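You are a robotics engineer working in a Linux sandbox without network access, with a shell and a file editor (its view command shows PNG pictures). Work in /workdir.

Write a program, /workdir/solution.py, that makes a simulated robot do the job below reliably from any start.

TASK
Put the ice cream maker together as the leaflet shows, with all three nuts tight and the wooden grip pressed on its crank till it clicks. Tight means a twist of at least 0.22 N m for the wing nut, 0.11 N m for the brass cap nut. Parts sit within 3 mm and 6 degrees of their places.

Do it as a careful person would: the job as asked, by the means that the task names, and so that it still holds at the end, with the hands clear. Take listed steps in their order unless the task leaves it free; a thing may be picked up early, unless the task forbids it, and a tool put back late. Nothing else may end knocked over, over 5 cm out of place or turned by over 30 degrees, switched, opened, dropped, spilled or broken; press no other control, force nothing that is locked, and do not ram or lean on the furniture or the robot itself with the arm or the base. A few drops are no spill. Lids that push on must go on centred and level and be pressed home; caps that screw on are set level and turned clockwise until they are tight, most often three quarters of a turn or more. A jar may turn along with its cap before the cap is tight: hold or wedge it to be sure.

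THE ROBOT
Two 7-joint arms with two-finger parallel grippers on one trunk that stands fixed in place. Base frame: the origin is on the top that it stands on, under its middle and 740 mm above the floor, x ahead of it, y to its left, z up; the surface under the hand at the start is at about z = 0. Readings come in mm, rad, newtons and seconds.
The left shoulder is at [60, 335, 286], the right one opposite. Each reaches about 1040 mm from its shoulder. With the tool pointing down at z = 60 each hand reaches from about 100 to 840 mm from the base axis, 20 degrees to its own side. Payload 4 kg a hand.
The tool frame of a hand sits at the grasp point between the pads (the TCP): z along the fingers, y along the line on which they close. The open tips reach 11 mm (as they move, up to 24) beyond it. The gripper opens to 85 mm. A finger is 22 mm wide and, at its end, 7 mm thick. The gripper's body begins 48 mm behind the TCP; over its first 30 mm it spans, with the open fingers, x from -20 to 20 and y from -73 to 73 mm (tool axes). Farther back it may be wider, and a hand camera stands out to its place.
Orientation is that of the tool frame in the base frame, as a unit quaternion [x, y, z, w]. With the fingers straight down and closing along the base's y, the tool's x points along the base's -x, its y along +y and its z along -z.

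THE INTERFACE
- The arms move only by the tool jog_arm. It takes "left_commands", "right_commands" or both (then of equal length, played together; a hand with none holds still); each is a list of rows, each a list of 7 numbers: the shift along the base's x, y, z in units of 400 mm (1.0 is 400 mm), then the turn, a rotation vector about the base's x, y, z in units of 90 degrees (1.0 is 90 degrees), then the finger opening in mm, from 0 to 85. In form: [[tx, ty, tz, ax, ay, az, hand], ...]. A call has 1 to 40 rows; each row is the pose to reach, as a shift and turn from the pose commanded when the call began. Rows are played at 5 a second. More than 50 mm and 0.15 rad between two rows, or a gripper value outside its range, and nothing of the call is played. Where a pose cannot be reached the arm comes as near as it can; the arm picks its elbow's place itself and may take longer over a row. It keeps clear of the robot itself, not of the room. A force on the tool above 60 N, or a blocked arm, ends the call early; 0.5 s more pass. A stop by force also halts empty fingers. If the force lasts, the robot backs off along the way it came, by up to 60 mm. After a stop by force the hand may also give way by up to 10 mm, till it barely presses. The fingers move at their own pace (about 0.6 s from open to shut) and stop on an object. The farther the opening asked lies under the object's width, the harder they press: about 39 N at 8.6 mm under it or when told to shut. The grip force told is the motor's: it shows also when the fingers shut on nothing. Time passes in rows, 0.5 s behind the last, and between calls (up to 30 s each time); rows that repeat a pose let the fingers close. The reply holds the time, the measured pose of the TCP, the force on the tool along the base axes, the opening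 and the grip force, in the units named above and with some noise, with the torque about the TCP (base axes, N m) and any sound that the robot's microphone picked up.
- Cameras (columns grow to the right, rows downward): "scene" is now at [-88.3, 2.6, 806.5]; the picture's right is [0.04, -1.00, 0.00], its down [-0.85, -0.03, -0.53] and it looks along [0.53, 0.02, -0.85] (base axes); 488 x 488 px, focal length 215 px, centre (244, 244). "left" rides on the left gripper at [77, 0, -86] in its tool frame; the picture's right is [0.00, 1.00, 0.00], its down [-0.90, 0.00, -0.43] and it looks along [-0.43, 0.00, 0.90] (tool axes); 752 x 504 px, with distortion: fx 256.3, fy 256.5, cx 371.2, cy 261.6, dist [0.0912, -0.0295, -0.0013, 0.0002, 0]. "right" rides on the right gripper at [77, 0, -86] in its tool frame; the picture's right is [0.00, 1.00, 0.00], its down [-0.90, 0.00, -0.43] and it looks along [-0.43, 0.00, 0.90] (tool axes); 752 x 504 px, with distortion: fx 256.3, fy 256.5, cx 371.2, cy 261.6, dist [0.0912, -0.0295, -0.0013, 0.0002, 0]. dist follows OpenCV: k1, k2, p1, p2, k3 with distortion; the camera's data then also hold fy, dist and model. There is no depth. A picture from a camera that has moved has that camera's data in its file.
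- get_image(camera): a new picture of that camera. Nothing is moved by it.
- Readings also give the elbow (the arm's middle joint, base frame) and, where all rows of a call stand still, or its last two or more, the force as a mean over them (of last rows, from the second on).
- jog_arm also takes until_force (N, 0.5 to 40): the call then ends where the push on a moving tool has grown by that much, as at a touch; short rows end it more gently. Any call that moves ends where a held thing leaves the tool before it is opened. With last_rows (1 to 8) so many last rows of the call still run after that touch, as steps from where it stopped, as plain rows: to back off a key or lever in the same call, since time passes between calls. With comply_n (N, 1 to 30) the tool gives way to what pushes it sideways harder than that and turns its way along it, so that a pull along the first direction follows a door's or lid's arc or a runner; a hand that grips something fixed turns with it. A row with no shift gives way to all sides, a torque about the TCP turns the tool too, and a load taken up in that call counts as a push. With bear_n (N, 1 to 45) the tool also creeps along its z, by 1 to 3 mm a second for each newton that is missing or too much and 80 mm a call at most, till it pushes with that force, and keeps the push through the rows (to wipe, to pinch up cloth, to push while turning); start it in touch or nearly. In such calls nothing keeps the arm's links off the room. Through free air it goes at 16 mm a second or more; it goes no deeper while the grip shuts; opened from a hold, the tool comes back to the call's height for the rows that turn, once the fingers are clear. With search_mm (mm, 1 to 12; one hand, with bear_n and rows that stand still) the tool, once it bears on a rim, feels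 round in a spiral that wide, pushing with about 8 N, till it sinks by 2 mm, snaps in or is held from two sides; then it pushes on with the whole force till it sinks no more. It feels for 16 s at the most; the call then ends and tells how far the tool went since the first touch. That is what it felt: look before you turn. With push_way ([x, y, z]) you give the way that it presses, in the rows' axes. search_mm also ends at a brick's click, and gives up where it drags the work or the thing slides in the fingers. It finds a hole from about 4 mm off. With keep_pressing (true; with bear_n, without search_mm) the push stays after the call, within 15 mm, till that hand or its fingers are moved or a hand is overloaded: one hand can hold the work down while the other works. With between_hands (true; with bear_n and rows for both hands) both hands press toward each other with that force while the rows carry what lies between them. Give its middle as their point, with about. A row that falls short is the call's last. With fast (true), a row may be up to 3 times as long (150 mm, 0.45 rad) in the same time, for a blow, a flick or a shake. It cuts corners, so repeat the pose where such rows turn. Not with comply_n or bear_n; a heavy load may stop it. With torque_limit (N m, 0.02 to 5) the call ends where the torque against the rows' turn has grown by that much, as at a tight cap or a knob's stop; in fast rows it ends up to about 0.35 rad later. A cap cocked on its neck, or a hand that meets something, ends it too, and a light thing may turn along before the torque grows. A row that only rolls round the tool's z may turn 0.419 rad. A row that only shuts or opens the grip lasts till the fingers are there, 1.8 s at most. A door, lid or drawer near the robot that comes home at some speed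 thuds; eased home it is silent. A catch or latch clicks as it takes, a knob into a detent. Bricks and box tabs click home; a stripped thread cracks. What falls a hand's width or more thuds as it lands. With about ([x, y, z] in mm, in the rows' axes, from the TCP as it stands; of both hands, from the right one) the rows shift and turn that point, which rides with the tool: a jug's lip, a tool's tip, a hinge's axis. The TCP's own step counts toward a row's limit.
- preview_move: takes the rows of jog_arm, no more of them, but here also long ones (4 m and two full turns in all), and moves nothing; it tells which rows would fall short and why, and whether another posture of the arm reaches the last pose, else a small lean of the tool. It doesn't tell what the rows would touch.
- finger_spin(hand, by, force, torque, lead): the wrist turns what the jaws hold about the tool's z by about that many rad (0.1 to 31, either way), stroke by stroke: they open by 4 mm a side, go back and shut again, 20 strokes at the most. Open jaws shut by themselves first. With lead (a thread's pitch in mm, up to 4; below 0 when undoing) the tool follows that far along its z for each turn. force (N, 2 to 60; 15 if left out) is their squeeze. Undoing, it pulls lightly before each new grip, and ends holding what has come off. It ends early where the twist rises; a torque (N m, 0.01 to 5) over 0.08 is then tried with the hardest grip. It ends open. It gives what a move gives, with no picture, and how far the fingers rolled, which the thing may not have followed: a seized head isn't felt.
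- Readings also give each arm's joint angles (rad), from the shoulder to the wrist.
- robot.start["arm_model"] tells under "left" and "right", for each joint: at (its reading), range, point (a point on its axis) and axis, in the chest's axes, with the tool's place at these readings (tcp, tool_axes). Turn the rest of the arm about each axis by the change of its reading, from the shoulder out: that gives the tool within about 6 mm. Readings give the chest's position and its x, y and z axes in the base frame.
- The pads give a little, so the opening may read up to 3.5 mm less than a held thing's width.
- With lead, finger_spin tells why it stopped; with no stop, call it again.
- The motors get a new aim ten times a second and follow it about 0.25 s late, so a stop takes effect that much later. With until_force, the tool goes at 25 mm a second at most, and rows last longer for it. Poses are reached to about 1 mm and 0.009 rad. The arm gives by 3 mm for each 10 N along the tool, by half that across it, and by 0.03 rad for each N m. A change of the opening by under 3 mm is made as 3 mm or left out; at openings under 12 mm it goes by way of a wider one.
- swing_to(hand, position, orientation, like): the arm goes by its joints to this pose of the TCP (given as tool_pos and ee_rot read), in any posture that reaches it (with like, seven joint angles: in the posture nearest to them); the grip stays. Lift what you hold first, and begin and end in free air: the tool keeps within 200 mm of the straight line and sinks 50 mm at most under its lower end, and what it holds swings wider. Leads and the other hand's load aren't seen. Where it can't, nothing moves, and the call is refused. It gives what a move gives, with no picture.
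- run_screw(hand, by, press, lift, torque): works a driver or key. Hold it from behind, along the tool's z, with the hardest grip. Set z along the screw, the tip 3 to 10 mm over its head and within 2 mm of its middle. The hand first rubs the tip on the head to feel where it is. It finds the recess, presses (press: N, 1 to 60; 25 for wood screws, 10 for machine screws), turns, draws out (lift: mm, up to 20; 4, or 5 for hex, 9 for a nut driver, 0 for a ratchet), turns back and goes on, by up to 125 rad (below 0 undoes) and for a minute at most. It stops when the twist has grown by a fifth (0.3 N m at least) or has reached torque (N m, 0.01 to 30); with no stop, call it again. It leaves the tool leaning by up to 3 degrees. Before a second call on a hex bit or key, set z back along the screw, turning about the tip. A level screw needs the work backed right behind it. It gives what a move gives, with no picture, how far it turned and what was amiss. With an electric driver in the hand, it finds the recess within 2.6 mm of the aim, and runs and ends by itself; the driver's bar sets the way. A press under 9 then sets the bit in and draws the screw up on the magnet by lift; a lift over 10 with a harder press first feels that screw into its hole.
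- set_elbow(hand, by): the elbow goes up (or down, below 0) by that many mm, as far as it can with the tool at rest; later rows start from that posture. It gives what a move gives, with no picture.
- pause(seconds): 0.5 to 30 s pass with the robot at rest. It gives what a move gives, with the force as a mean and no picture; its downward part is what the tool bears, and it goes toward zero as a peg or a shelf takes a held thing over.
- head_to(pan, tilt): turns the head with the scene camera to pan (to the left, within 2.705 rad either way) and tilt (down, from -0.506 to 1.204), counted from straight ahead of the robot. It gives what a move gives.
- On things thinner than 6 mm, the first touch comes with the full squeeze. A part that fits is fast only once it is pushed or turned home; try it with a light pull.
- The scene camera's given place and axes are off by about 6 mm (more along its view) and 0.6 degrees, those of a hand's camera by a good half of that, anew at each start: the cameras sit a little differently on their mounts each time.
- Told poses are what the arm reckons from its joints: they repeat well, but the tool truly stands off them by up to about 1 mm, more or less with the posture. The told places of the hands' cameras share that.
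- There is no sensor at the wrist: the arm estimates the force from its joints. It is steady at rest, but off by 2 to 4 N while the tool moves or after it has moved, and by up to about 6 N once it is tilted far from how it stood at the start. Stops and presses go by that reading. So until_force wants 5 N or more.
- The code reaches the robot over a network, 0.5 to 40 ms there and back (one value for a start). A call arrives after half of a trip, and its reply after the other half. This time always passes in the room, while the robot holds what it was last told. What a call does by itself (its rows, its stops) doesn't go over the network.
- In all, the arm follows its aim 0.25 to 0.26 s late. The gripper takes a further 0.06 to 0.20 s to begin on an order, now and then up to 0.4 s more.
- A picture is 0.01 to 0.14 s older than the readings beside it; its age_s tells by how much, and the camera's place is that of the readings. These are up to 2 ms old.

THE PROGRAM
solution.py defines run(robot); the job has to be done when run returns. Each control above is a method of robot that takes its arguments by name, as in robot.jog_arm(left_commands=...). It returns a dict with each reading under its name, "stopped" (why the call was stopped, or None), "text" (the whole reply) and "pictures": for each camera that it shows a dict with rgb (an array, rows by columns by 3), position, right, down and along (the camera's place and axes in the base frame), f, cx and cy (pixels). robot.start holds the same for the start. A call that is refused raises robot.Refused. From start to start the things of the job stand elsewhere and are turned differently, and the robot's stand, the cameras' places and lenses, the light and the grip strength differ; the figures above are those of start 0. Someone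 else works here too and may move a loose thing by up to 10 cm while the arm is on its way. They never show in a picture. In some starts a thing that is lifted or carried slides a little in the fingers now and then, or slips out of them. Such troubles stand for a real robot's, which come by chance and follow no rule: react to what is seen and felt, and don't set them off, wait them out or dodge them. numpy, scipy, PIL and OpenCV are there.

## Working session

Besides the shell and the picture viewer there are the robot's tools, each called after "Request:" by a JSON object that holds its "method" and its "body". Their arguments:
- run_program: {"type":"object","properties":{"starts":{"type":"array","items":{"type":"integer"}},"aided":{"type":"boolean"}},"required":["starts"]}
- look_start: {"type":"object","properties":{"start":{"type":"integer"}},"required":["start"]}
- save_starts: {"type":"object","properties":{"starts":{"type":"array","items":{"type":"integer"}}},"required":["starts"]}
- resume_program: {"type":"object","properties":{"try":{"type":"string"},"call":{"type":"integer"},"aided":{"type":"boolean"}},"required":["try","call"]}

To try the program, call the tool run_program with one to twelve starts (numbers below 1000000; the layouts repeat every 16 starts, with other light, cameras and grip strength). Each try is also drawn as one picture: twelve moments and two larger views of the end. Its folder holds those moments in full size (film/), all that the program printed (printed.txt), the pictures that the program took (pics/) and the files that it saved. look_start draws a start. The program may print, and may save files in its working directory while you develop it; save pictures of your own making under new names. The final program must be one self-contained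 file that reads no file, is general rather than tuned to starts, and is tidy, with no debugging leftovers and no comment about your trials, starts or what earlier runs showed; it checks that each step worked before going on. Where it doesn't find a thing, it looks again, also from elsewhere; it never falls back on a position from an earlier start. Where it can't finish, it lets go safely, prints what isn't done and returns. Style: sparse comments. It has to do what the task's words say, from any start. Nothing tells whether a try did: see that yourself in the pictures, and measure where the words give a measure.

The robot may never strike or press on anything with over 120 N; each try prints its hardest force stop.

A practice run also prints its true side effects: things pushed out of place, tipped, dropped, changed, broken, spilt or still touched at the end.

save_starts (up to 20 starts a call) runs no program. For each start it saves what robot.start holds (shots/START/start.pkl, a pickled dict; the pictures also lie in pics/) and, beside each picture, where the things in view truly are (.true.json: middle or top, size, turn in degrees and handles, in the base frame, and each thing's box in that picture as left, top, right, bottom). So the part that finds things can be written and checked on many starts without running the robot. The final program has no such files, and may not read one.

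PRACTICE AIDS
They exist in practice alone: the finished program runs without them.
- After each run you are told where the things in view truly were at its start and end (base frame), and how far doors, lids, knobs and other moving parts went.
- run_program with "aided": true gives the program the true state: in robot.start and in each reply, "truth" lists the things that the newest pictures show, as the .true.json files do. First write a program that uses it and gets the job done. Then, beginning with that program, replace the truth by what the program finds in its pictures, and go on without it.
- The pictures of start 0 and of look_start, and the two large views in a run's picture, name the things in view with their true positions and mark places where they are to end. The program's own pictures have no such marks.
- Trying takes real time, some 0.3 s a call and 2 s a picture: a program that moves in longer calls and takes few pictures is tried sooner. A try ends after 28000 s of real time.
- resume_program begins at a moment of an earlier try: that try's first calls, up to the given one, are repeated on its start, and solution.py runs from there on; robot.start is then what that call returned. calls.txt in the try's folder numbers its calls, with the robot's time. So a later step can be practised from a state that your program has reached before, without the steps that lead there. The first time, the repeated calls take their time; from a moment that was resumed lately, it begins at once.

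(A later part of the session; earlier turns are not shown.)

```bash
cd /workdir && cat dev/job.py && cat dev/mk.py && cat dev/build.sh && wc -l src/*.py && cat dev/sum.sh && cat dev/lg.sh
```

```text
def _located(r, c, t, v, *a):
    if t.T is not None: snap(v, [(t.kind.shape, t.T)], 'loc_' + t.kind.name); return fmt(t.T) + ' sup %.2f like %.2f' % (support(t.kind.shape, t.T, [v], c.occluders(t)), likeness(t.kind, t.T, [v], c.occluders(t)))
watch(Fitter, 'locate', _located)
watch(Fitter, 'find_pail', lambda r, c, v: (snap(v, [(PAIL, c.pail.T)], 'pail'), fmt(c.pail.T))[1])
watch(globals(), 'pin_top', lambda r, v, p, radius, w: (snap(v, [(Shape([lathe((radius + 1.5, -0.1), (radius + 1.5, 0))]), pose(r))], 'pin'), '%s from %s eye %s' % (r, r - p, v.eye - r))[1])
watch(Fitter, 'feed', lambda r, c, h, *a: 'held at ' + fmt(h.part))
watch(Job, 'free')
watch(Fitter, 'bracing', lambda r, c: '%s %s' % (r[0].side, r[1] / DEG))
def truths(*names):
    if 'truth' in PX.start:
        log('   TRUTH', [(t['name'].split()[-1], *t['centre'], t.get('yaw'), t.get('tilt')) for t in PX.get_image(camera='scene')['truth'] if t['centre'][2] > 60 and 'leaflet' not in t['name'] and 'toaster' not in t['name']])
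def yaws(tag):
    if 'truth' in PX.start:
        seen = {t['name'].split()[-2]+t['name'].split()[-1] if ' ' in t['name'] else t['name']: (t['yaw'], t['tilt']) for cam in ('scene', 'left', 'right') for t in PX.get_image(camera=cam)['truth'] if t['name'] in ('dasher', 'crank arm', 'brass cap nut', 'cross frame')}
        log('   YAWS', tag, seen)
watch(Fitter, "screw", lambda r, c, h, n, **k: yaws('screwed') if n is c.cap else '')
watch(Fitter, 'locate_crank', lambda r, c, v: yaws('before'))
def run(robot):
    c = make(Job, robot); first = 0 if TAG0 is None else 1 + int(TAG0[1:]) if TAG0[0] == 's' and TAG0[1:].isdigit() else 1
    if TAG0 in ('survey', 'examined') and c.pail.T[1, 1] < 0: c.pail.T = c.pail.T @ upright(0, np.pi)
    steps = c.steps(); manage = c.manage
    def managed(name, step):
        k = [s[0] for s in steps].index(name); log('=====', k, name)
        def logged():
            try: step()
            except Trouble as e: log('!!!!! TROUBLE', e); raise
            except Exception: log('!!!!! CRASH', traceback.format_exc()[-900:]); raise
        r = manage(name, logged); truths(); k == 8 and yaws('after'); save_state(c, 's%d' % k)
        return r
    c.manage = managed; c.steps = lambda: steps[first:globals().get('LAST', 10) + 1]
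    try: c.assemble()
    except Exception: log(traceback.format_exc()[-900:]); print(traceback.format_exc()[-300:])
    import resource; log('END cpu %.0f mem %.0f' % (time.process_time(), resource.getrusage(resource.RUSAGE_SELF).ru_maxrss / 1024))
"""mk.py [-r run tag] files... : builds a dev solution.py (src + harness + files)"""
import sys, glob, base64, pickle, py_compile
a = sys.argv[1:]; head = 'STATE, CALL0 = None, 0\n'
if a and a[0] == '-r':
    b = open(f'/workdir/runs/{a[1]}/state_{a[2]}.pkl', 'rb').read(); n = pickle.loads(b)['call']
    head = f'STATE, CALL0 = {base64.b64encode(b)!r}, {n}\nTAG0 = {a[2]!r}\n'; print('resume', a[1], 'call', n); a = a[3:]
else: head += 'TAG0 = None\n'
s = ''.join(open(f).read() for f in sorted(glob.glob('/workdir/src/*.py'))) + '\n' + head + ''.join(open(f).read() for f in ['/workdir/dev/harness.py', *a])
open('/workdir/solution.py', 'w').write(s); py_compile.compile('/workdir/solution.py', doraise=True)
#!/bin/sh
cd /workdir; cat src/*.py "$@" > solution.py; python3 -m py_compile solution.py
   108 src/a_math.py
   138 src/b_shape.py
   324 src/c_view.py
   116 src/d_arm.py
   257 src/e_parts.py
   169 src/f_find.py
   301 src/g_hand.py
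   246 src/h_cell.py
   231 src/i_plan.py
   204 src/j_carry.py
   221 src/k_fit.py
   225 src/l_job.py
  2540 total
#!/bin/sh
# sum.sh run : one line per start
for r in /workdir/runs/$1_*; do echo "$(basename $r): $(grep -E '=====|END' $r/log.txt | awk '{printf "%s:%s ", ($3=="END"?"END":$4), $1} $3=="END" {print $2, $5, $7}')"; grep -E '!!!!!|Error' $r/log.txt | cut -c1-130; done
#!/bin/sh
# lg.sh run [from_call to_call] : compact log
R=$(ls -d /workdir/runs/$1* | tail -1)
awk -v a=${2:-0} -v b=${3:-99999} '$1+0>=a && $1+0<=b' $R/log.txt | sed -e "s/(right hand): the force on the tool changed by as much as was asked.*/TOUCH/; s/(left hand): the force on the tool changed by as much as was asked.*/TOUCH/; s/{'until_force': \(.\)}/uf\1/; s/  */ /g; s/ z\[ *-*0\.0* *-*0\.0* *1\.0* *\]//; s/, 'push_way': \[0, 0, -1\]//; s/{'by.*'lead': [0-9.]*}//; s/the twist at the wrist rose to the torque asked for/TWIST/; s/'fingers rolled'/rolled/" | grep -v -E "${X:-^$}" | cut -c1-${W:-170}
```

```bash
cd /workdir && cat src/l_job.py
```

```text
# ---------------------------------------------------------------- the job

class Job(Fitter):
    """The leaflet's steps."""

    label_side = 1

    def take_stock(self):
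        for hand in self.hands:
            hand.move(up(hand.tool, max(365 - hand.tool[2, 3], 0)), within=12)
        # A part that a first survey has missed is looked for again when its turn comes.
        wanted = [self.pail, self.leaflet] if self.calibrated else [t for t in self.things if t not in self.boards]
        views = self.survey(wanted) + self.examine(self.pail)
        label = np.array([(30 * np.sin(a), 93 * np.cos(a / 3), z) for a, z in grid([-0.8, 0, 0.8], [65, 80, 95])])
        sides, plain = [self.pail.T, self.pail.T @ upright(0, np.pi)], []
        for T in sides:
            X = apply(T, label)
            shown = [sample(view.colour("pail"), view.project(X[view.shows(X, self.occluders(self.pail))]))
                     for view in views if unit(view.eye - X.mean(0)) @ T[:3, 1] > 0.15]
            plain.append(np.mean(np.concatenate([[0.5], *shown])))
        # The crank has to be held from outside, so it goes on facing away from the robot, and to the label afterwards.
        self.pail.T = max(sides, key=lambda T: T[0, 1])
        self.label_side = np.sign(sides[np.argmin(plain)][:3, 1] @ self.pail.T[:3, 1])

    def centre_dasher(self, within):
        self.dasher.T = upright([*within.middle[:2], FOOT_Z], heading(self.dasher.T[:3, 0]))

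    def put_can(self):
        hand, goal, _ = self.present(self.can, PAIL_MARKS)
        self.release(hand, self.feed(hand, goal, 20, 0, round_about(1.5)))

    def put_dasher(self):
        hand, goal, view = self.present(self.dasher, PAIL_MARKS)
        self.locate(self.can, view)
        goal = centred(goal, self.can.middle)
        self.feed(hand, goal, 145, 115, round_about(2.5), step=3)
        self.feed(hand, goal, 115, 20, round_about(1.5)[:1], step=5)
        self.release(hand, self.feed(hand, goal, 18, 0, round_about(1.5)))
        self.centre_dasher(self.can)

    def put_lid(self):
        hand, goal, view = self.present(self.lid, np.r_[ring(15, SHAFT_TOP, 8), ring(55, RIM_Z, 12)])
        self.locate(self.can, view)
        self.centre_dasher(self.can)
        # The dasher leans in the can until the lid has taken its shaft.
        self.locate(self.dasher, view)
        shaft_top = apply(self.dasher.T, (SHAFT_TOP - FOOT_Z) * EZ)
        self.centre_dasher(self.can)
        self.feed(hand, centred(goal, shaft_top), 80, 48, round_about(2.2)[:7], step=2)
        goal = centred(goal, self.can.middle)
        self.feed(hand, goal, 14, 2, round_about(1.2))
        hand.press(18)
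        if hand.part[2, 3] > LID_Z + 4:
            raise Trouble("the lid does not go home")
        self.release(hand, goal)
        self.centre_dasher(self.lid)

    def put_frame(self):
        hand, goal, view = self.present(self.frame, LUG_MARKS)
        self.locate(self.lid, view)
        self.feed(hand, centred(goal, self.lid.middle), 52, 41, round_about(1.5))
        self.release(hand, self.feed(hand, goal, 39, 0, round_about(0.8, 0.3 * DEG)))

    def put_nut(self, nut):
        top, radius = (STUD_TOP, STUD_END) if nut.kind is wing_kind else (SHAFT_TOP, SHAFT_END)
        hand, goal, view = self.present(nut, ring(20, top, 12))
        goal = centred(goal, pin_top(view, np.r_[goal[:2, 3], top], radius, 4))
        self.release(hand, self.feed(hand, goal, 11, 0, round_about(1.0), step=1))

    def fit_wing_nut(self, nut):
        if not nut.built_in:
            self.put_nut(nut)
        hand = self.straddle(nut, self.hands)
        self.screw(hand, nut)
        hand.withdraw(50)
        self.confirm(nut, hand.look())

    def put_crank(self):
        hand, goal, view = self.present(self.crank, ring(20, CRANK_Z, 12))
        goal = centred(goal, pin_top(view, apply(self.pail.T, SHAFT_TOP * EZ), SHAFT_END, 4))
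        self.feed(hand, self.feed(hand, goal, 28, 19, round_about(1.2)), 16, 0, round_about(0.6, 11 * DEG))
        hand.move(turned(hand.tool, rotvec_of(goal @ inverse(hand.part)) * EZ, hand.part[:3, 3]), within=1)
        self.release(hand, goal)
        self.crank.T = upright(goal[:3, 3], heading(self.crank.T[:3, 0]))

    def fit_cap(self):
        if not self.cap.built_in:
            self.put_nut(self.cap)
        holder, angles, posture = self.bracing()
        hand = self.straddle(self.cap, [holder.other])
        holder.jaws(30)
        holder.travel(posture)
        self.locate_crank(holder.look())
        holder.move(back(self.cage(*angles), 30), within=1.5)
        if holder.line(self.cage(*angles), step=4, rest=2, until_force=8):
            raise Trouble("the fingers do not get round the crank's pin")
        holder.jaws(0)
        if holder.width < 4:
            raise Trouble("the crank's pin is not between the fingers")
        # Held level and pulled, the crank keeps the shaft's square in the middle of its play till the nut clamps it.
        droop = min(2.5 * (self.cap.T[2, 3] - THREADS[cap_kind].home), 8)
        grasp, self.crank.T = inverse(self.crank.T) @ holder.tool, self.seats(self.crank)[0]
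        holder.line(self.crank.T @ shifted(grasp, [4, 0, droop]), step=3, rest=2)
        self.screw(hand, self.cap, enough=1)
        holder.jaws(15)
        self.screw(hand, self.cap)
        hand.withdraw(50)
        holder.withdraw(30)
        self.confirm(self.cap, hand.look())

    def put_grip(self):
        hand, goal, view = self.present(self.grip, ring(25, CRANK_Z + PIN_TOP, 12))
        if not self.locate(self.crank, view):
            raise Trouble("the crank is not to be seen")
        goal = centred(goal, pin_top(view, apply(self.crank.T, [PIN_X, 0, PIN_TOP]), PIN_END, 3))
        self.release(hand, self.feed(hand, goal, 34, 1.5, round_about(1.2), step=1.2))

    def fit_grip(self):
        if not self.grip.built_in:
            self.sounds = ""
            self.put_grip()
        hand, tool = self.hover(self.grip, GRIP.points[:, 2].max() + tip_reach(0), 0, self.hands)
        hand.move(up(tool, 10), within=1.5)
        hand.line(up(tool, -4), step=1.5, until_force=6)
        for force in (20, 26, 33):
            hand.press(force)
            if "snap" in self.sounds or "click" in self.sounds:
                break
        else:
            raise Trouble("the grip has not clicked")
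        hand.line(back(hand.tool, STAND_OFF), step=15)
        hand.jaws(60)
        self.confirm(self.grip, hand.look())

    def aim_crank(self):
        """Pushes the crank round by its grip, with loose fingers, till it points to the pail's label."""
        if not self.grip.built_in:
            self.fit_grip()
        pinch = grip_kind.pinches[0]
        height = pinch.point[2] - pinch.depth + tip_reach(pinch.width)
        for _ in range(8):
            self.grip.T = upright(self.grip.T[:3, 3], heading(self.grip.middle - self.pail.middle))
            hand, tool = self.hover(self.grip, height, 46, self.hands, any_yaw=False)
            view = hand.look()
            self.find_pail(view)
            self.confirm(self.grip, view)
            miss = wrap(heading(self.label_side * self.pail.T[:3, 1]) - heading(self.grip.middle - self.pail.middle))
            if abs(miss) < 2.5 * DEG:
                return
            tool = centred(tool, self.grip.middle)
            hand.move(up(tool, 28), within=1.5)
            hand.ease(tool, step=3)
            hand.jaws(pinch.width + 3)
            slack = np.sign(miss) * 1.5 / PIN_X
            arc = np.linspace(0, np.clip(miss, -1.1, 1.1) + slack, 3 + int(10 * abs(miss)))[1:]
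            hand.trace([turned(tool, angle * EZ, self.pail.middle) for angle in arc], rest=2, until_force=10)
            done = rotvec_of(hand.tool @ inverse(tool))[2] - slack
            for part in (self.crank, self.grip):
                part.T = turned(part.T, done * EZ, self.pail.middle)
            hand.withdraw(46)
        raise Trouble("the crank does not stay where it is turned")

    def free(self, hand, anyhow=False):
        """Gets the hand empty and out of whatever it was in."""
        if hand.held is not None:
            hand.line(up(hand.tool, 15), step=5)
            self.check_hold(hand)
            thing, T, hanging = hand.held, hand.part, [-hand.hold[2, :3]] * anyhow
            if norm((T[:3, 3] - self.pail.middle)[:2]) < 150:
                hand.line(up(hand.tool, max(260 - thing.kind.lowest(T), 0)), step=8)
            spots = [poses[np.argsort(costs)] for poses, _, costs in self.stopovers(thing, T, more=hanging)]
            self.set_down(hand, np.concatenate(spots or [np.zeros((0, 4, 4))]))
        elif not hand.swing_clear(hand.q, hand.q, self.obstacles(), 20):
            hand.jaws(hand.width + 15)
            hand.line(back(hand.tool, 50), step=10)

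    def tidy_up(self, last):
        """Frees the hands; at the last also parks them, and lowers a part that cannot be carried off."""
        for hand in self.hands:
            for attempt in range(3):
                try:
                    if last and attempt == 2 and hand.held is not None:
                        hand.line(up(hand.tool, -hand.held.kind.lowest(hand.part) - 2), step=3, until_force=7)
                        self.let_go(hand)
                    self.free(hand, anyhow=attempt > 0)
                    if last:
                        hand.park()
                    break
                except Exception as trouble:
                    print(f"Trouble in freeing the {hand.side} hand: {trouble}")

    def steps(self):
        wing_nuts = [(f"tightening wing nut {k + 1}", functools.partial(self.fit_wing_nut, nut))
                     for k, nut in enumerate(self.wing_nuts)]
        return [("finding the parts", self.take_stock), ("putting the can in", self.put_can),
                ("putting the dasher in", self.put_dasher), ("pressing the lid on", self.put_lid),
                ("putting the frame on", self.put_frame), *wing_nuts, ("putting the crank on", self.put_crank),
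                ("tightening the cap nut", self.fit_cap), ("pressing the grip on", self.fit_grip),
                ("turning the crank to the label", self.aim_crank)]

    def manage(self, name, step):
        """Tries a step a few times; tells whether it worked."""
        for attempt in range(9):
            try:
                if attempt and self.pail.T is not None:
                    self.find_pail(self.examine(self.pail)[-1])
                step()
                return True
            except Exception as trouble:
                print(f"Trouble in {name}: {trouble}")
                self.tidy_up(last=False)
        return False

    def assemble(self):
        steps = self.steps()
        while steps and self.manage(*steps[0]):
            steps.pop(0)
        self.tidy_up(last=True)
        print("Not done: " + ", ".join(name for name, _ in steps) if steps else "The ice cream maker is put together.")


def run(robot):
    Job(robot).assemble()
```

```bash
cd /workdir && python3 dev/mk.py dev/job.py && echo built
```

```text
built
```

Request:
{"method": "run_program", "body": {"starts": [212,220,223,213,214,216]}}

```text
start 212: the program ran to its end; ended at 7886 s after 2622 calls; force stops 0; side effects: ic grip on the floor; picture: runs/061_start212/film.png
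truly, at the start (base frame, mm): ice cream pail middle [265.0, -101.0, 104.0], turned -135.0 degrees; cream can middle [104.0, 156.0, 81.0], turned 143.0 degrees; dasher middle [74.0, 75.0, 36.0], turned -109.0 degrees; can lid middle [482.0, -261.0, 21.0], turned 93.0 degrees; cross frame middle [676.0, -249.0, 29.0], turned -134.0 degrees; crank arm middle [574.0, -166.0, 26.0], turned 131.0 degrees; wing nut middle [495.0, 147.0, 8.0], turned -106.0 degrees; wing nut middle [539.0, 37.0, 8.0], turned 132.0 degrees; brass cap nut middle [562.0, -73.0, 18.0], turned 166.0 degrees; crank grip middle [488.0, -43.0, 12.0], turned -89.0 degrees; ice cream maker leaflet middle [376.0, -482.0, 133.0], turned 135.0 degrees; ice cream parts board middle [592.0, -205.0, 9.0], turned 131.0 degrees; ice cream parts board middle [209.0, 180.0, 9.0], turned 135.0 degrees
truly, at the end (base frame, mm): ice cream pail middle [261.0, -100.0, 104.0], turned -139.0 degrees; cream can middle [261.0, -100.0, 89.0], turned 17.0 degrees; can lid middle [262.0, -99.0, 166.0], turned 42.0 degrees; cross frame middle [262.0, -100.0, 192.0], turned 41.0 degrees; crank arm middle [282.0, -126.0, 222.0], turned -53.0 degrees; wing nut middle [344.0, -27.0, 205.0], turned 60.0 degrees; wing nut middle [179.0, -173.0, 205.0], turned -142.0 degrees; brass cap nut middle [262.0, -101.0, 226.0], turned -27.0 degrees; crank grip middle [784.0, 223.0, -728.0], turned 162.0 degrees; ice cream maker leaflet middle [376.0, -482.0, 133.0], turned 135.0 degrees
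truly, parts that move: toaster browning dial turns from 0 (shut) to 250 (open) degrees: 100 at the start, 100 to 100 on the way, 100 at the end; toaster cancel button slides from 0 (shut) to 2 (open) mm: -0 at the start, -0 to -0 on the way, -0 at the end; toaster lever slides from 0 (shut) to 76 (open) mm: -0 at the start, -0 to -0 on the way, -0 at the end
Trouble in putting the dasher in: no free way for the left arm
Trouble in freeing the left hand: no free way for the left arm
Trouble in tightening the cap nut: the cap nut slipped out of the fingers
Trouble in tightening the cap nut: the right arm did not get there (stopped (right hand): the held thing left the tool; the commanded pose is now the measured one)
Trouble in freeing the right hand: the cap nut slipped out of the fingers
Trouble in pressing the grip on: the left arm did not get there (stopped (left hand): the held thing left the tool; the commanded pose is now the measured one)
Trouble in freeing the left hand: the grip slipped out of the fingers
Trouble in pressing the grip on: the grip is not to be found
Trouble in pressing the grip on: the grip is not to be found
Trouble in pressing the grip on: the grip is not to be made out
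Trouble in pressing the grip on: the grip is not to be made out
Trouble in pressing the grip on: the grip is not to be found
Trouble in pressing the grip on: the grip is not to be found
Trouble in pressing the grip on: the grip is not to be made out
Trouble in pressing the grip on: the grip is not to be found
Not done: pressing the grip on, turning the crank to the label

start 220: the program ran to its end; ended at 1852 s after 737 calls; force stops 0; side effects: none; picture: runs/061_start220/film.png
truly, at the start (base frame, mm): ice cream pail middle [364.0, -68.0, 104.0], turned -138.0 degrees; cream can middle [169.0, 82.0, 81.0], turned 141.0 degrees; dasher middle [381.0, 71.0, 32.0], turned -105.0 degrees; can lid middle [461.0, -243.0, 21.0], turned 138.0 degrees; cross frame middle [651.0, -262.0, 29.0], turned -135.0 degrees; crank arm middle [569.0, -163.0, 26.0], turned 135.0 degrees; wing nut middle [467.0, 109.0, 8.0], turned 171.0 degrees; wing nut middle [548.0, -287.0, 16.0], turned 4.0 degrees; brass cap nut middle [608.0, -82.0, 18.0], turned -180.0 degrees; crank grip middle [676.0, -382.0, 12.0], turned 117.0 degrees; ice cream maker leaflet middle [388.0, -464.0, 133.0], turned 133.0 degrees; ice cream parts board middle [590.0, -202.0, 9.0], turned 135.0 degrees; ice cream parts board middle [217.0, 185.0, 9.0], turned 138.0 degrees
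truly, at the end (base frame, mm): ice cream pail middle [364.0, -68.0, 104.0], turned -138.0 degrees; cream can middle [363.0, -67.0, 89.0], turned 65.0 degrees; can lid middle [364.0, -67.0, 166.0], turned 42.0 degrees; cross frame middle [364.0, -68.0, 192.0], turned -138.0 degrees; crank arm middle [341.0, -43.0, 222.0], turned 133.0 degrees; wing nut middle [446.0, 5.0, 205.0], turned 101.0 degrees; wing nut middle [282.0, -141.0, 205.0], turned -37.0 degrees; brass cap nut middle [364.0, -67.0, 226.0], turned 64.0 degrees; crank grip middle [318.0, -18.0, 237.0], turned 24.0 degrees; ice cream maker leaflet middle [388.0, -464.0, 133.0], turned 133.0 degrees
truly, parts that move: toaster browning dial turns from 0 (shut) to 250 (open) degrees: 100 at the start, 100 to 100 on the way, 100 at the end; toaster cancel button slides from 0 (shut) to 2 (open) mm: -0 at the start, -0 to -0 on the way, -0 at the end
The ice cream maker is put together.

start 223: the program ran to its end; ended at 2117 s after 825 calls; force stops 0; side effects: none; picture: runs/061_start223/film.png
truly, at the start (base frame, mm): ice cream pail middle [382.0, -99.0, 104.0], turned 135.0 degrees; cream can middle [157.0, 2.0, 77.0], turned 65.0 degrees; dasher middle [435.0, 27.0, 32.0], turned 36.0 degrees; can lid middle [585.0, -245.0, 21.0], turned 137.0 degrees; cross frame middle [787.0, -259.0, 29.0], turned 34.0 degrees; crank arm middle [695.0, -158.0, 26.0], turned -154.0 degrees; wing nut middle [551.0, 67.0, 8.0], turned 145.0 degrees; wing nut middle [637.0, -314.0, 16.0], turned -141.0 degrees; brass cap nut middle [472.0, 67.0, 10.0], turned -126.0 degrees; crank grip middle [558.0, -17.0, 12.0], turned 142.0 degrees; ice cream parts board middle [259.0,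 158.0, 9.0], turned 137.0 degrees
truly, at the end (base frame, mm): ice cream pail middle [382.0, -100.0, 104.0], turned 135.0 degrees; cream can middle [381.0, -101.0, 89.0], turned -151.0 degrees; can lid middle [382.0, -101.0, 166.0], turned 170.0 degrees; cross frame middle [382.0, -101.0, 192.0], turned 135.0 degrees; crank arm middle [406.0, -78.0, 221.0], turned 43.0 degrees; wing nut middle [460.0, -177.0, 205.0], turned 131.0 degrees; brass cap nut middle [383.0, -100.0, 226.0], turned 159.0 degrees; crank grip middle [431.0, -55.0, 237.0], turned 24.0 degrees; ice cream maker leaflet middle [432.0, -479.0, 133.0], turned 140.0 degrees
truly, parts that move: toaster browning dial turns from 0 (shut) to 250 (open) degrees: 100 at the start, 100 to 100 on the way, 100 at the end; toaster cancel button slides from 0 (shut) to 2 (open) mm: -0 at the start, -0 to -0 on the way, -0 at the end; toaster lever slides from 0 (shut) to 76 (open) mm: -0 at the start, -0 to -0 on the way, -0 at the end
Trouble in tightening wing nut 1: the wing nut slipped out of the fingers
The ice cream maker is put together.

start 213: the program ran to its end; ended at 2382 s after 895 calls; force stops 0; side effects: none; picture: runs/061_start213/film.png
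truly, at the start (base frame, mm): ice cream pail middle [393.0, -19.0, 104.0], turned 132.0 degrees; cream can middle [266.0, 172.0, 81.0], turned -97.0 degrees; dasher middle [129.0, 398.0, 32.0], turned -127.0 degrees; can lid middle [569.0, -152.0, 21.0], turned 135.0 degrees; cross frame middle [775.0, -180.0, 27.0], turned -116.0 degrees; crank arm middle [640.0, -93.0, 26.0], turned 135.0 degrees; wing nut middle [480.0, 208.0, 8.0], turned -100.0 degrees; wing nut middle [606.0, 109.0, 8.0], turned 94.0 degrees; brass cap nut middle [504.0, 163.0, 10.0], turned 131.0 degrees; crank grip middle [796.0, -16.0, 12.0], turned -65.0 degrees; ice cream parts board middle [291.0, 259.0, 9.0], turned 136.0 degrees; ice cream maker leaflet middle [437.0, -397.0, 133.0], turned 129.0 degrees; ice cream parts board middle [661.0, -131.0, 9.0], turned 135.0 degrees
truly, at the end (base frame, mm): ice cream pail middle [393.0, -19.0, 104.0], turned 131.0 degrees; cream can middle [392.0, -20.0, 89.0], turned -5.0 degrees; can lid middle [393.0, -19.0, 166.0], turned -29.0 degrees; cross frame middle [393.0, -19.0, 192.0], turned -49.0 degrees; crank arm middle [419.0, 3.0, 221.0], turned 39.0 degrees; wing nut middle [321.0, 63.0, 205.0], turned 156.0 degrees; wing nut middle [466.0, -102.0, 205.0], turned 141.0 degrees; brass cap nut middle [394.0, -18.0, 226.0], turned -92.0 degrees; crank grip middle [445.0, 24.0, 236.0], turned 122.0 degrees; ice cream maker leaflet middle [437.0, -397.0, 133.0], turned 129.0 degrees
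truly, parts that move: toaster cancel button slides from 0 (shut) to 2 (open) mm: -0 at the start, -0 to -0 on the way, -0 at the end; toaster browning dial turns from 0 (shut) to 250 (open) degrees: 100 at the start, 100 to 100 on the way, 100 at the end; toaster lever slides from 0 (shut) to 76 (open) mm: -0 at the start, -0 to -0 on the way, -0 at the end
Trouble in tightening wing nut 1: the wing nut slipped out of the fingers
Trouble in tightening the cap nut: the cap nut slipped out of the fingers
Trouble in pressing the grip on: the grip slipped out of the fingers
The ice cream maker is put together.

start 214: the program ran to its end; ended at 2728 s after 979 calls; force stops 0; side effects: none; picture: runs/061_start214/film.png
truly, at the start (base frame, mm): ice cream pail middle [382.0, -28.0, 104.0], turned 135.0 degrees; cream can middle [233.0, 154.0, 81.0], turned -92.0 degrees; dasher middle [424.0, 121.0, 32.0], turned 120.0 degrees; can lid middle [569.0, -152.0, 21.0], turned 135.0 degrees; cross frame middle [722.0, -192.0, 29.0], turned -135.0 degrees; crank arm middle [640.0, -93.0, 26.0], turned 135.0 degrees; wing nut middle [814.0, -173.0, 8.0], turned 46.0 degrees; wing nut middle [679.0, 74.0, 8.0], turned -155.0 degrees; brass cap nut middle [748.0, -317.0, 10.0], turned 19.0 degrees; crank grip middle [616.0, 95.0, 12.0], turned 26.0 degrees; ice cream maker leaflet middle [453.0, -393.0, 133.0], turned 134.0 degrees; ice cream parts board middle [292.0, 257.0, 9.0], turned 133.0 degrees
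truly, at the end (base frame, mm): ice cream pail middle [382.0, -28.0, 104.0], turned 134.0 degrees; cream can middle [381.0, -28.0, 89.0], turned -33.0 degrees; can lid middle [381.0, -28.0, 166.0], turned 51.0 degrees; cross frame middle [381.0, -28.0, 192.0], turned -46.0 degrees; crank arm middle [406.0, -4.0, 221.0], turned 43.0 degrees; wing nut middle [459.0, -107.0, 205.0], turned -52.0 degrees; wing nut middle [305.0, 51.0, 205.0], turned -52.0 degrees; brass cap nut middle [382.0, -27.0, 226.0], turned -42.0 degrees; crank grip middle [482.0, -62.0, 12.0], turned 4.0 degrees; ice cream maker leaflet middle [453.0, -393.0, 133.0], turned 134.0 degrees
truly, parts that move: toaster browning dial turns from 0 (shut) to 250 (open) degrees: 100 at the start, 100 to 100 on the way, 100 at the end; toaster cancel button slides from 0 (shut) to 2 (open) mm: -0 at the start, -0 to -0 on the way, -0 at the end; toaster lever slides from 0 (shut) to 76 (open) mm: -0 at the start, -0 to -0 on the way, -0 at the end
Trouble in tightening the cap nut: the right arm did not get there (stopped (right hand): the held thing left the tool; the commanded pose is now the measured one)
Trouble in freeing the right hand: the cap nut slipped out of the fingers
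Trouble in pressing the grip on: the grip slipped out of the fingers
Trouble in pressing the grip on: no way to take hold of the grip
Trouble in pressing the grip on: no way to take hold of the grip
Trouble in pressing the grip on: no way to take hold of the grip
Trouble in pressing the grip on: no way to take hold of the grip
Trouble in pressing the grip on: no way to take hold of the grip
Trouble in pressing the grip on: no way to take hold of the grip
Trouble in pressing the grip on: no way to take hold of the grip
Trouble in pressing the grip on: no way to take hold of the grip
Not done: pressing the grip on, turning the crank to the label

start 216: the program ran to its end; ended at 2064 s after 813 calls; force stops 0; side effects: none; picture: runs/061_start216/film.png
truly, at the start (base frame, mm): ice cream pail middle [382.0, -28.0, 104.0], turned 135.0 degrees; cream can middle [187.0, 102.0, 79.0], turned 83.0 degrees; dasher middle [481.0, 123.0, 31.0], turned 82.0 degrees; can lid middle [539.0, -182.0, 21.0], turned -113.0 degrees; cross frame middle [761.0, -163.0, 29.0], turned -120.0 degrees; crank arm middle [640.0, -93.0, 26.0], turned 135.0 degrees; wing nut middle [425.0, 129.0, 8.0], turned 155.0 degrees; wing nut middle [636.0, 117.0, 8.0], turned -45.0 degrees; brass cap nut middle [531.0, 148.0, 10.0], turned 3.0 degrees; crank grip middle [568.0, -17.0, 12.0], turned 150.0 degrees; ice cream maker leaflet middle [438.0, -416.0, 133.0], turned 144.0 degrees; ice cream parts board middle [661.0, -131.0, 9.0], turned 135.0 degrees; ice cream parts board middle [275.0, 245.0, 9.0], turned 133.0 degrees
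truly, at the end (base frame, mm): ice cream pail middle [382.0, -27.0, 104.0], turned 133.0 degrees; cream can middle [381.0, -28.0, 89.0], turned -62.0 degrees; can lid middle [382.0, -27.0, 166.0], turned 99.0 degrees; cross frame middle [382.0, -27.0, 192.0], turned -47.0 degrees; crank arm middle [407.0, -5.0, 221.0], turned 42.0 degrees; wing nut middle [307.0, 53.0, 205.0], turned -71.0 degrees; wing nut middle [457.0, -108.0, 205.0], turned -131.0 degrees; brass cap nut middle [383.0, -26.0, 226.0], turned 42.0 degrees; crank grip middle [432.0, 18.0, 236.0], turned -121.0 degrees; ice cream maker leaflet middle [438.0, -416.0, 133.0], turned 144.0 degrees
truly, parts that move: toaster browning dial turns from 0 (shut) to 250 (open) degrees: 100 at the start, 100 to 100 on the way, 100 at the end; toaster cancel button slides from 0 (shut) to 2 (open) mm: -0 at the start, -0 to -0 on the way, -0 at the end; toaster lever slides from 0 (shut) to 76 (open) mm: -0 at the start, -0 to -0 on the way, -0 at the end
The ice cream maker is put together.
```

```bash
cd /workdir && sh dev/sum.sh 061 | cut -c1-220 | uniq; grep -n '===== 9' runs/061_start212/log.txt runs/061_start214/log.txt
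```

```text
061_start212: 0:0 1:34 2:73 3:173 4:214 5:254 6:394 7:535 8:578 9:782 END:2619 7886s 1430 602
102  260s !!!!! TROUBLE no free way for the left arm
599 1404s !!!!! TROUBLE the cap nut slipped out of the fingers
678 1593s !!!!! TROUBLE the right arm did not get there (stopped (right hand): the held thing left the tool; the commanded pose is
809 2075s !!!!! TROUBLE the left arm did not get there (stopped (left hand): the held thing left the tool; the commanded pose is n
994 2692s !!!!! TROUBLE the grip is not to be found
1126 3130s !!!!! TROUBLE the grip is not to be found
1347 3871s !!!!! TROUBLE the grip is not to be made out
1696 4979s !!!!! TROUBLE the grip is not to be made out
1800 5306s !!!!! TROUBLE the grip is not to be found
1932 5726s !!!!! TROUBLE the grip is not to be found
2515 7572s !!!!! TROUBLE the grip is not to be made out
2619 7886s !!!!! TROUBLE the grip is not to be found
061_start213: 0:0 1:34 2:69 3:116 4:165 5:203 6:437 7:576 8:619 9:748 10:886 END:893 2382s 172 567
261  591s !!!!! TROUBLE the wing nut slipped out of the fingers
646 1602s !!!!! TROUBLE the cap nut slipped out of the fingers
808 2158s !!!!! TROUBLE the grip slipped out of the fingers
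061_start214: 0:0 1:34 2:71 3:186 4:236 5:272 6:453 7:592 8:638 9:772 END:978 2728s 265 566
663 1563s !!!!! TROUBLE the right arm did not get there (stopped (right hand): the held thing left the tool; the commanded pose is
796 2077s !!!!! TROUBLE the grip slipped out of the fingers
838 2212s !!!!! TROUBLE no way to take hold of the grip
856 2282s !!!!! TROUBLE no way to take hold of the grip
878 2359s !!!!! TROUBLE no way to take hold of the grip
896 2429s !!!!! TROUBLE no way to take hold of the grip
917 2497s !!!!! TROUBLE no way to take hold of the grip
935 2568s !!!!! TROUBLE no way to take hold of the grip
956 2636s !!!!! TROUBLE no way to take hold of the grip
974 2704s !!!!! TROUBLE no way to take hold of the grip
061_start216: 0:0 1:34 2:68 3:151 4:198 5:235 6:409 7:553 8:596 9:677 10:793 END:813 2064s 138 566
061_start220: 0:0 1:35 2:69 3:115 4:163 5:200 6:348 7:491 8:536 9:612 10:695 END:737 1852s 122 565
061_start223: 0:0 1:34 2:71 3:153 4:198 5:235 6:468 7:613 8:658 9:735 10:817 END:824 2117s 143 567
327  722s !!!!! TROUBLE the wing nut slipped out of the fingers
runs/061_start212/log.txt:300:782 2004s ===== 9 pressing the grip on
runs/061_start214/log.txt:280:772 2006s ===== 9 pressing the grip on
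```

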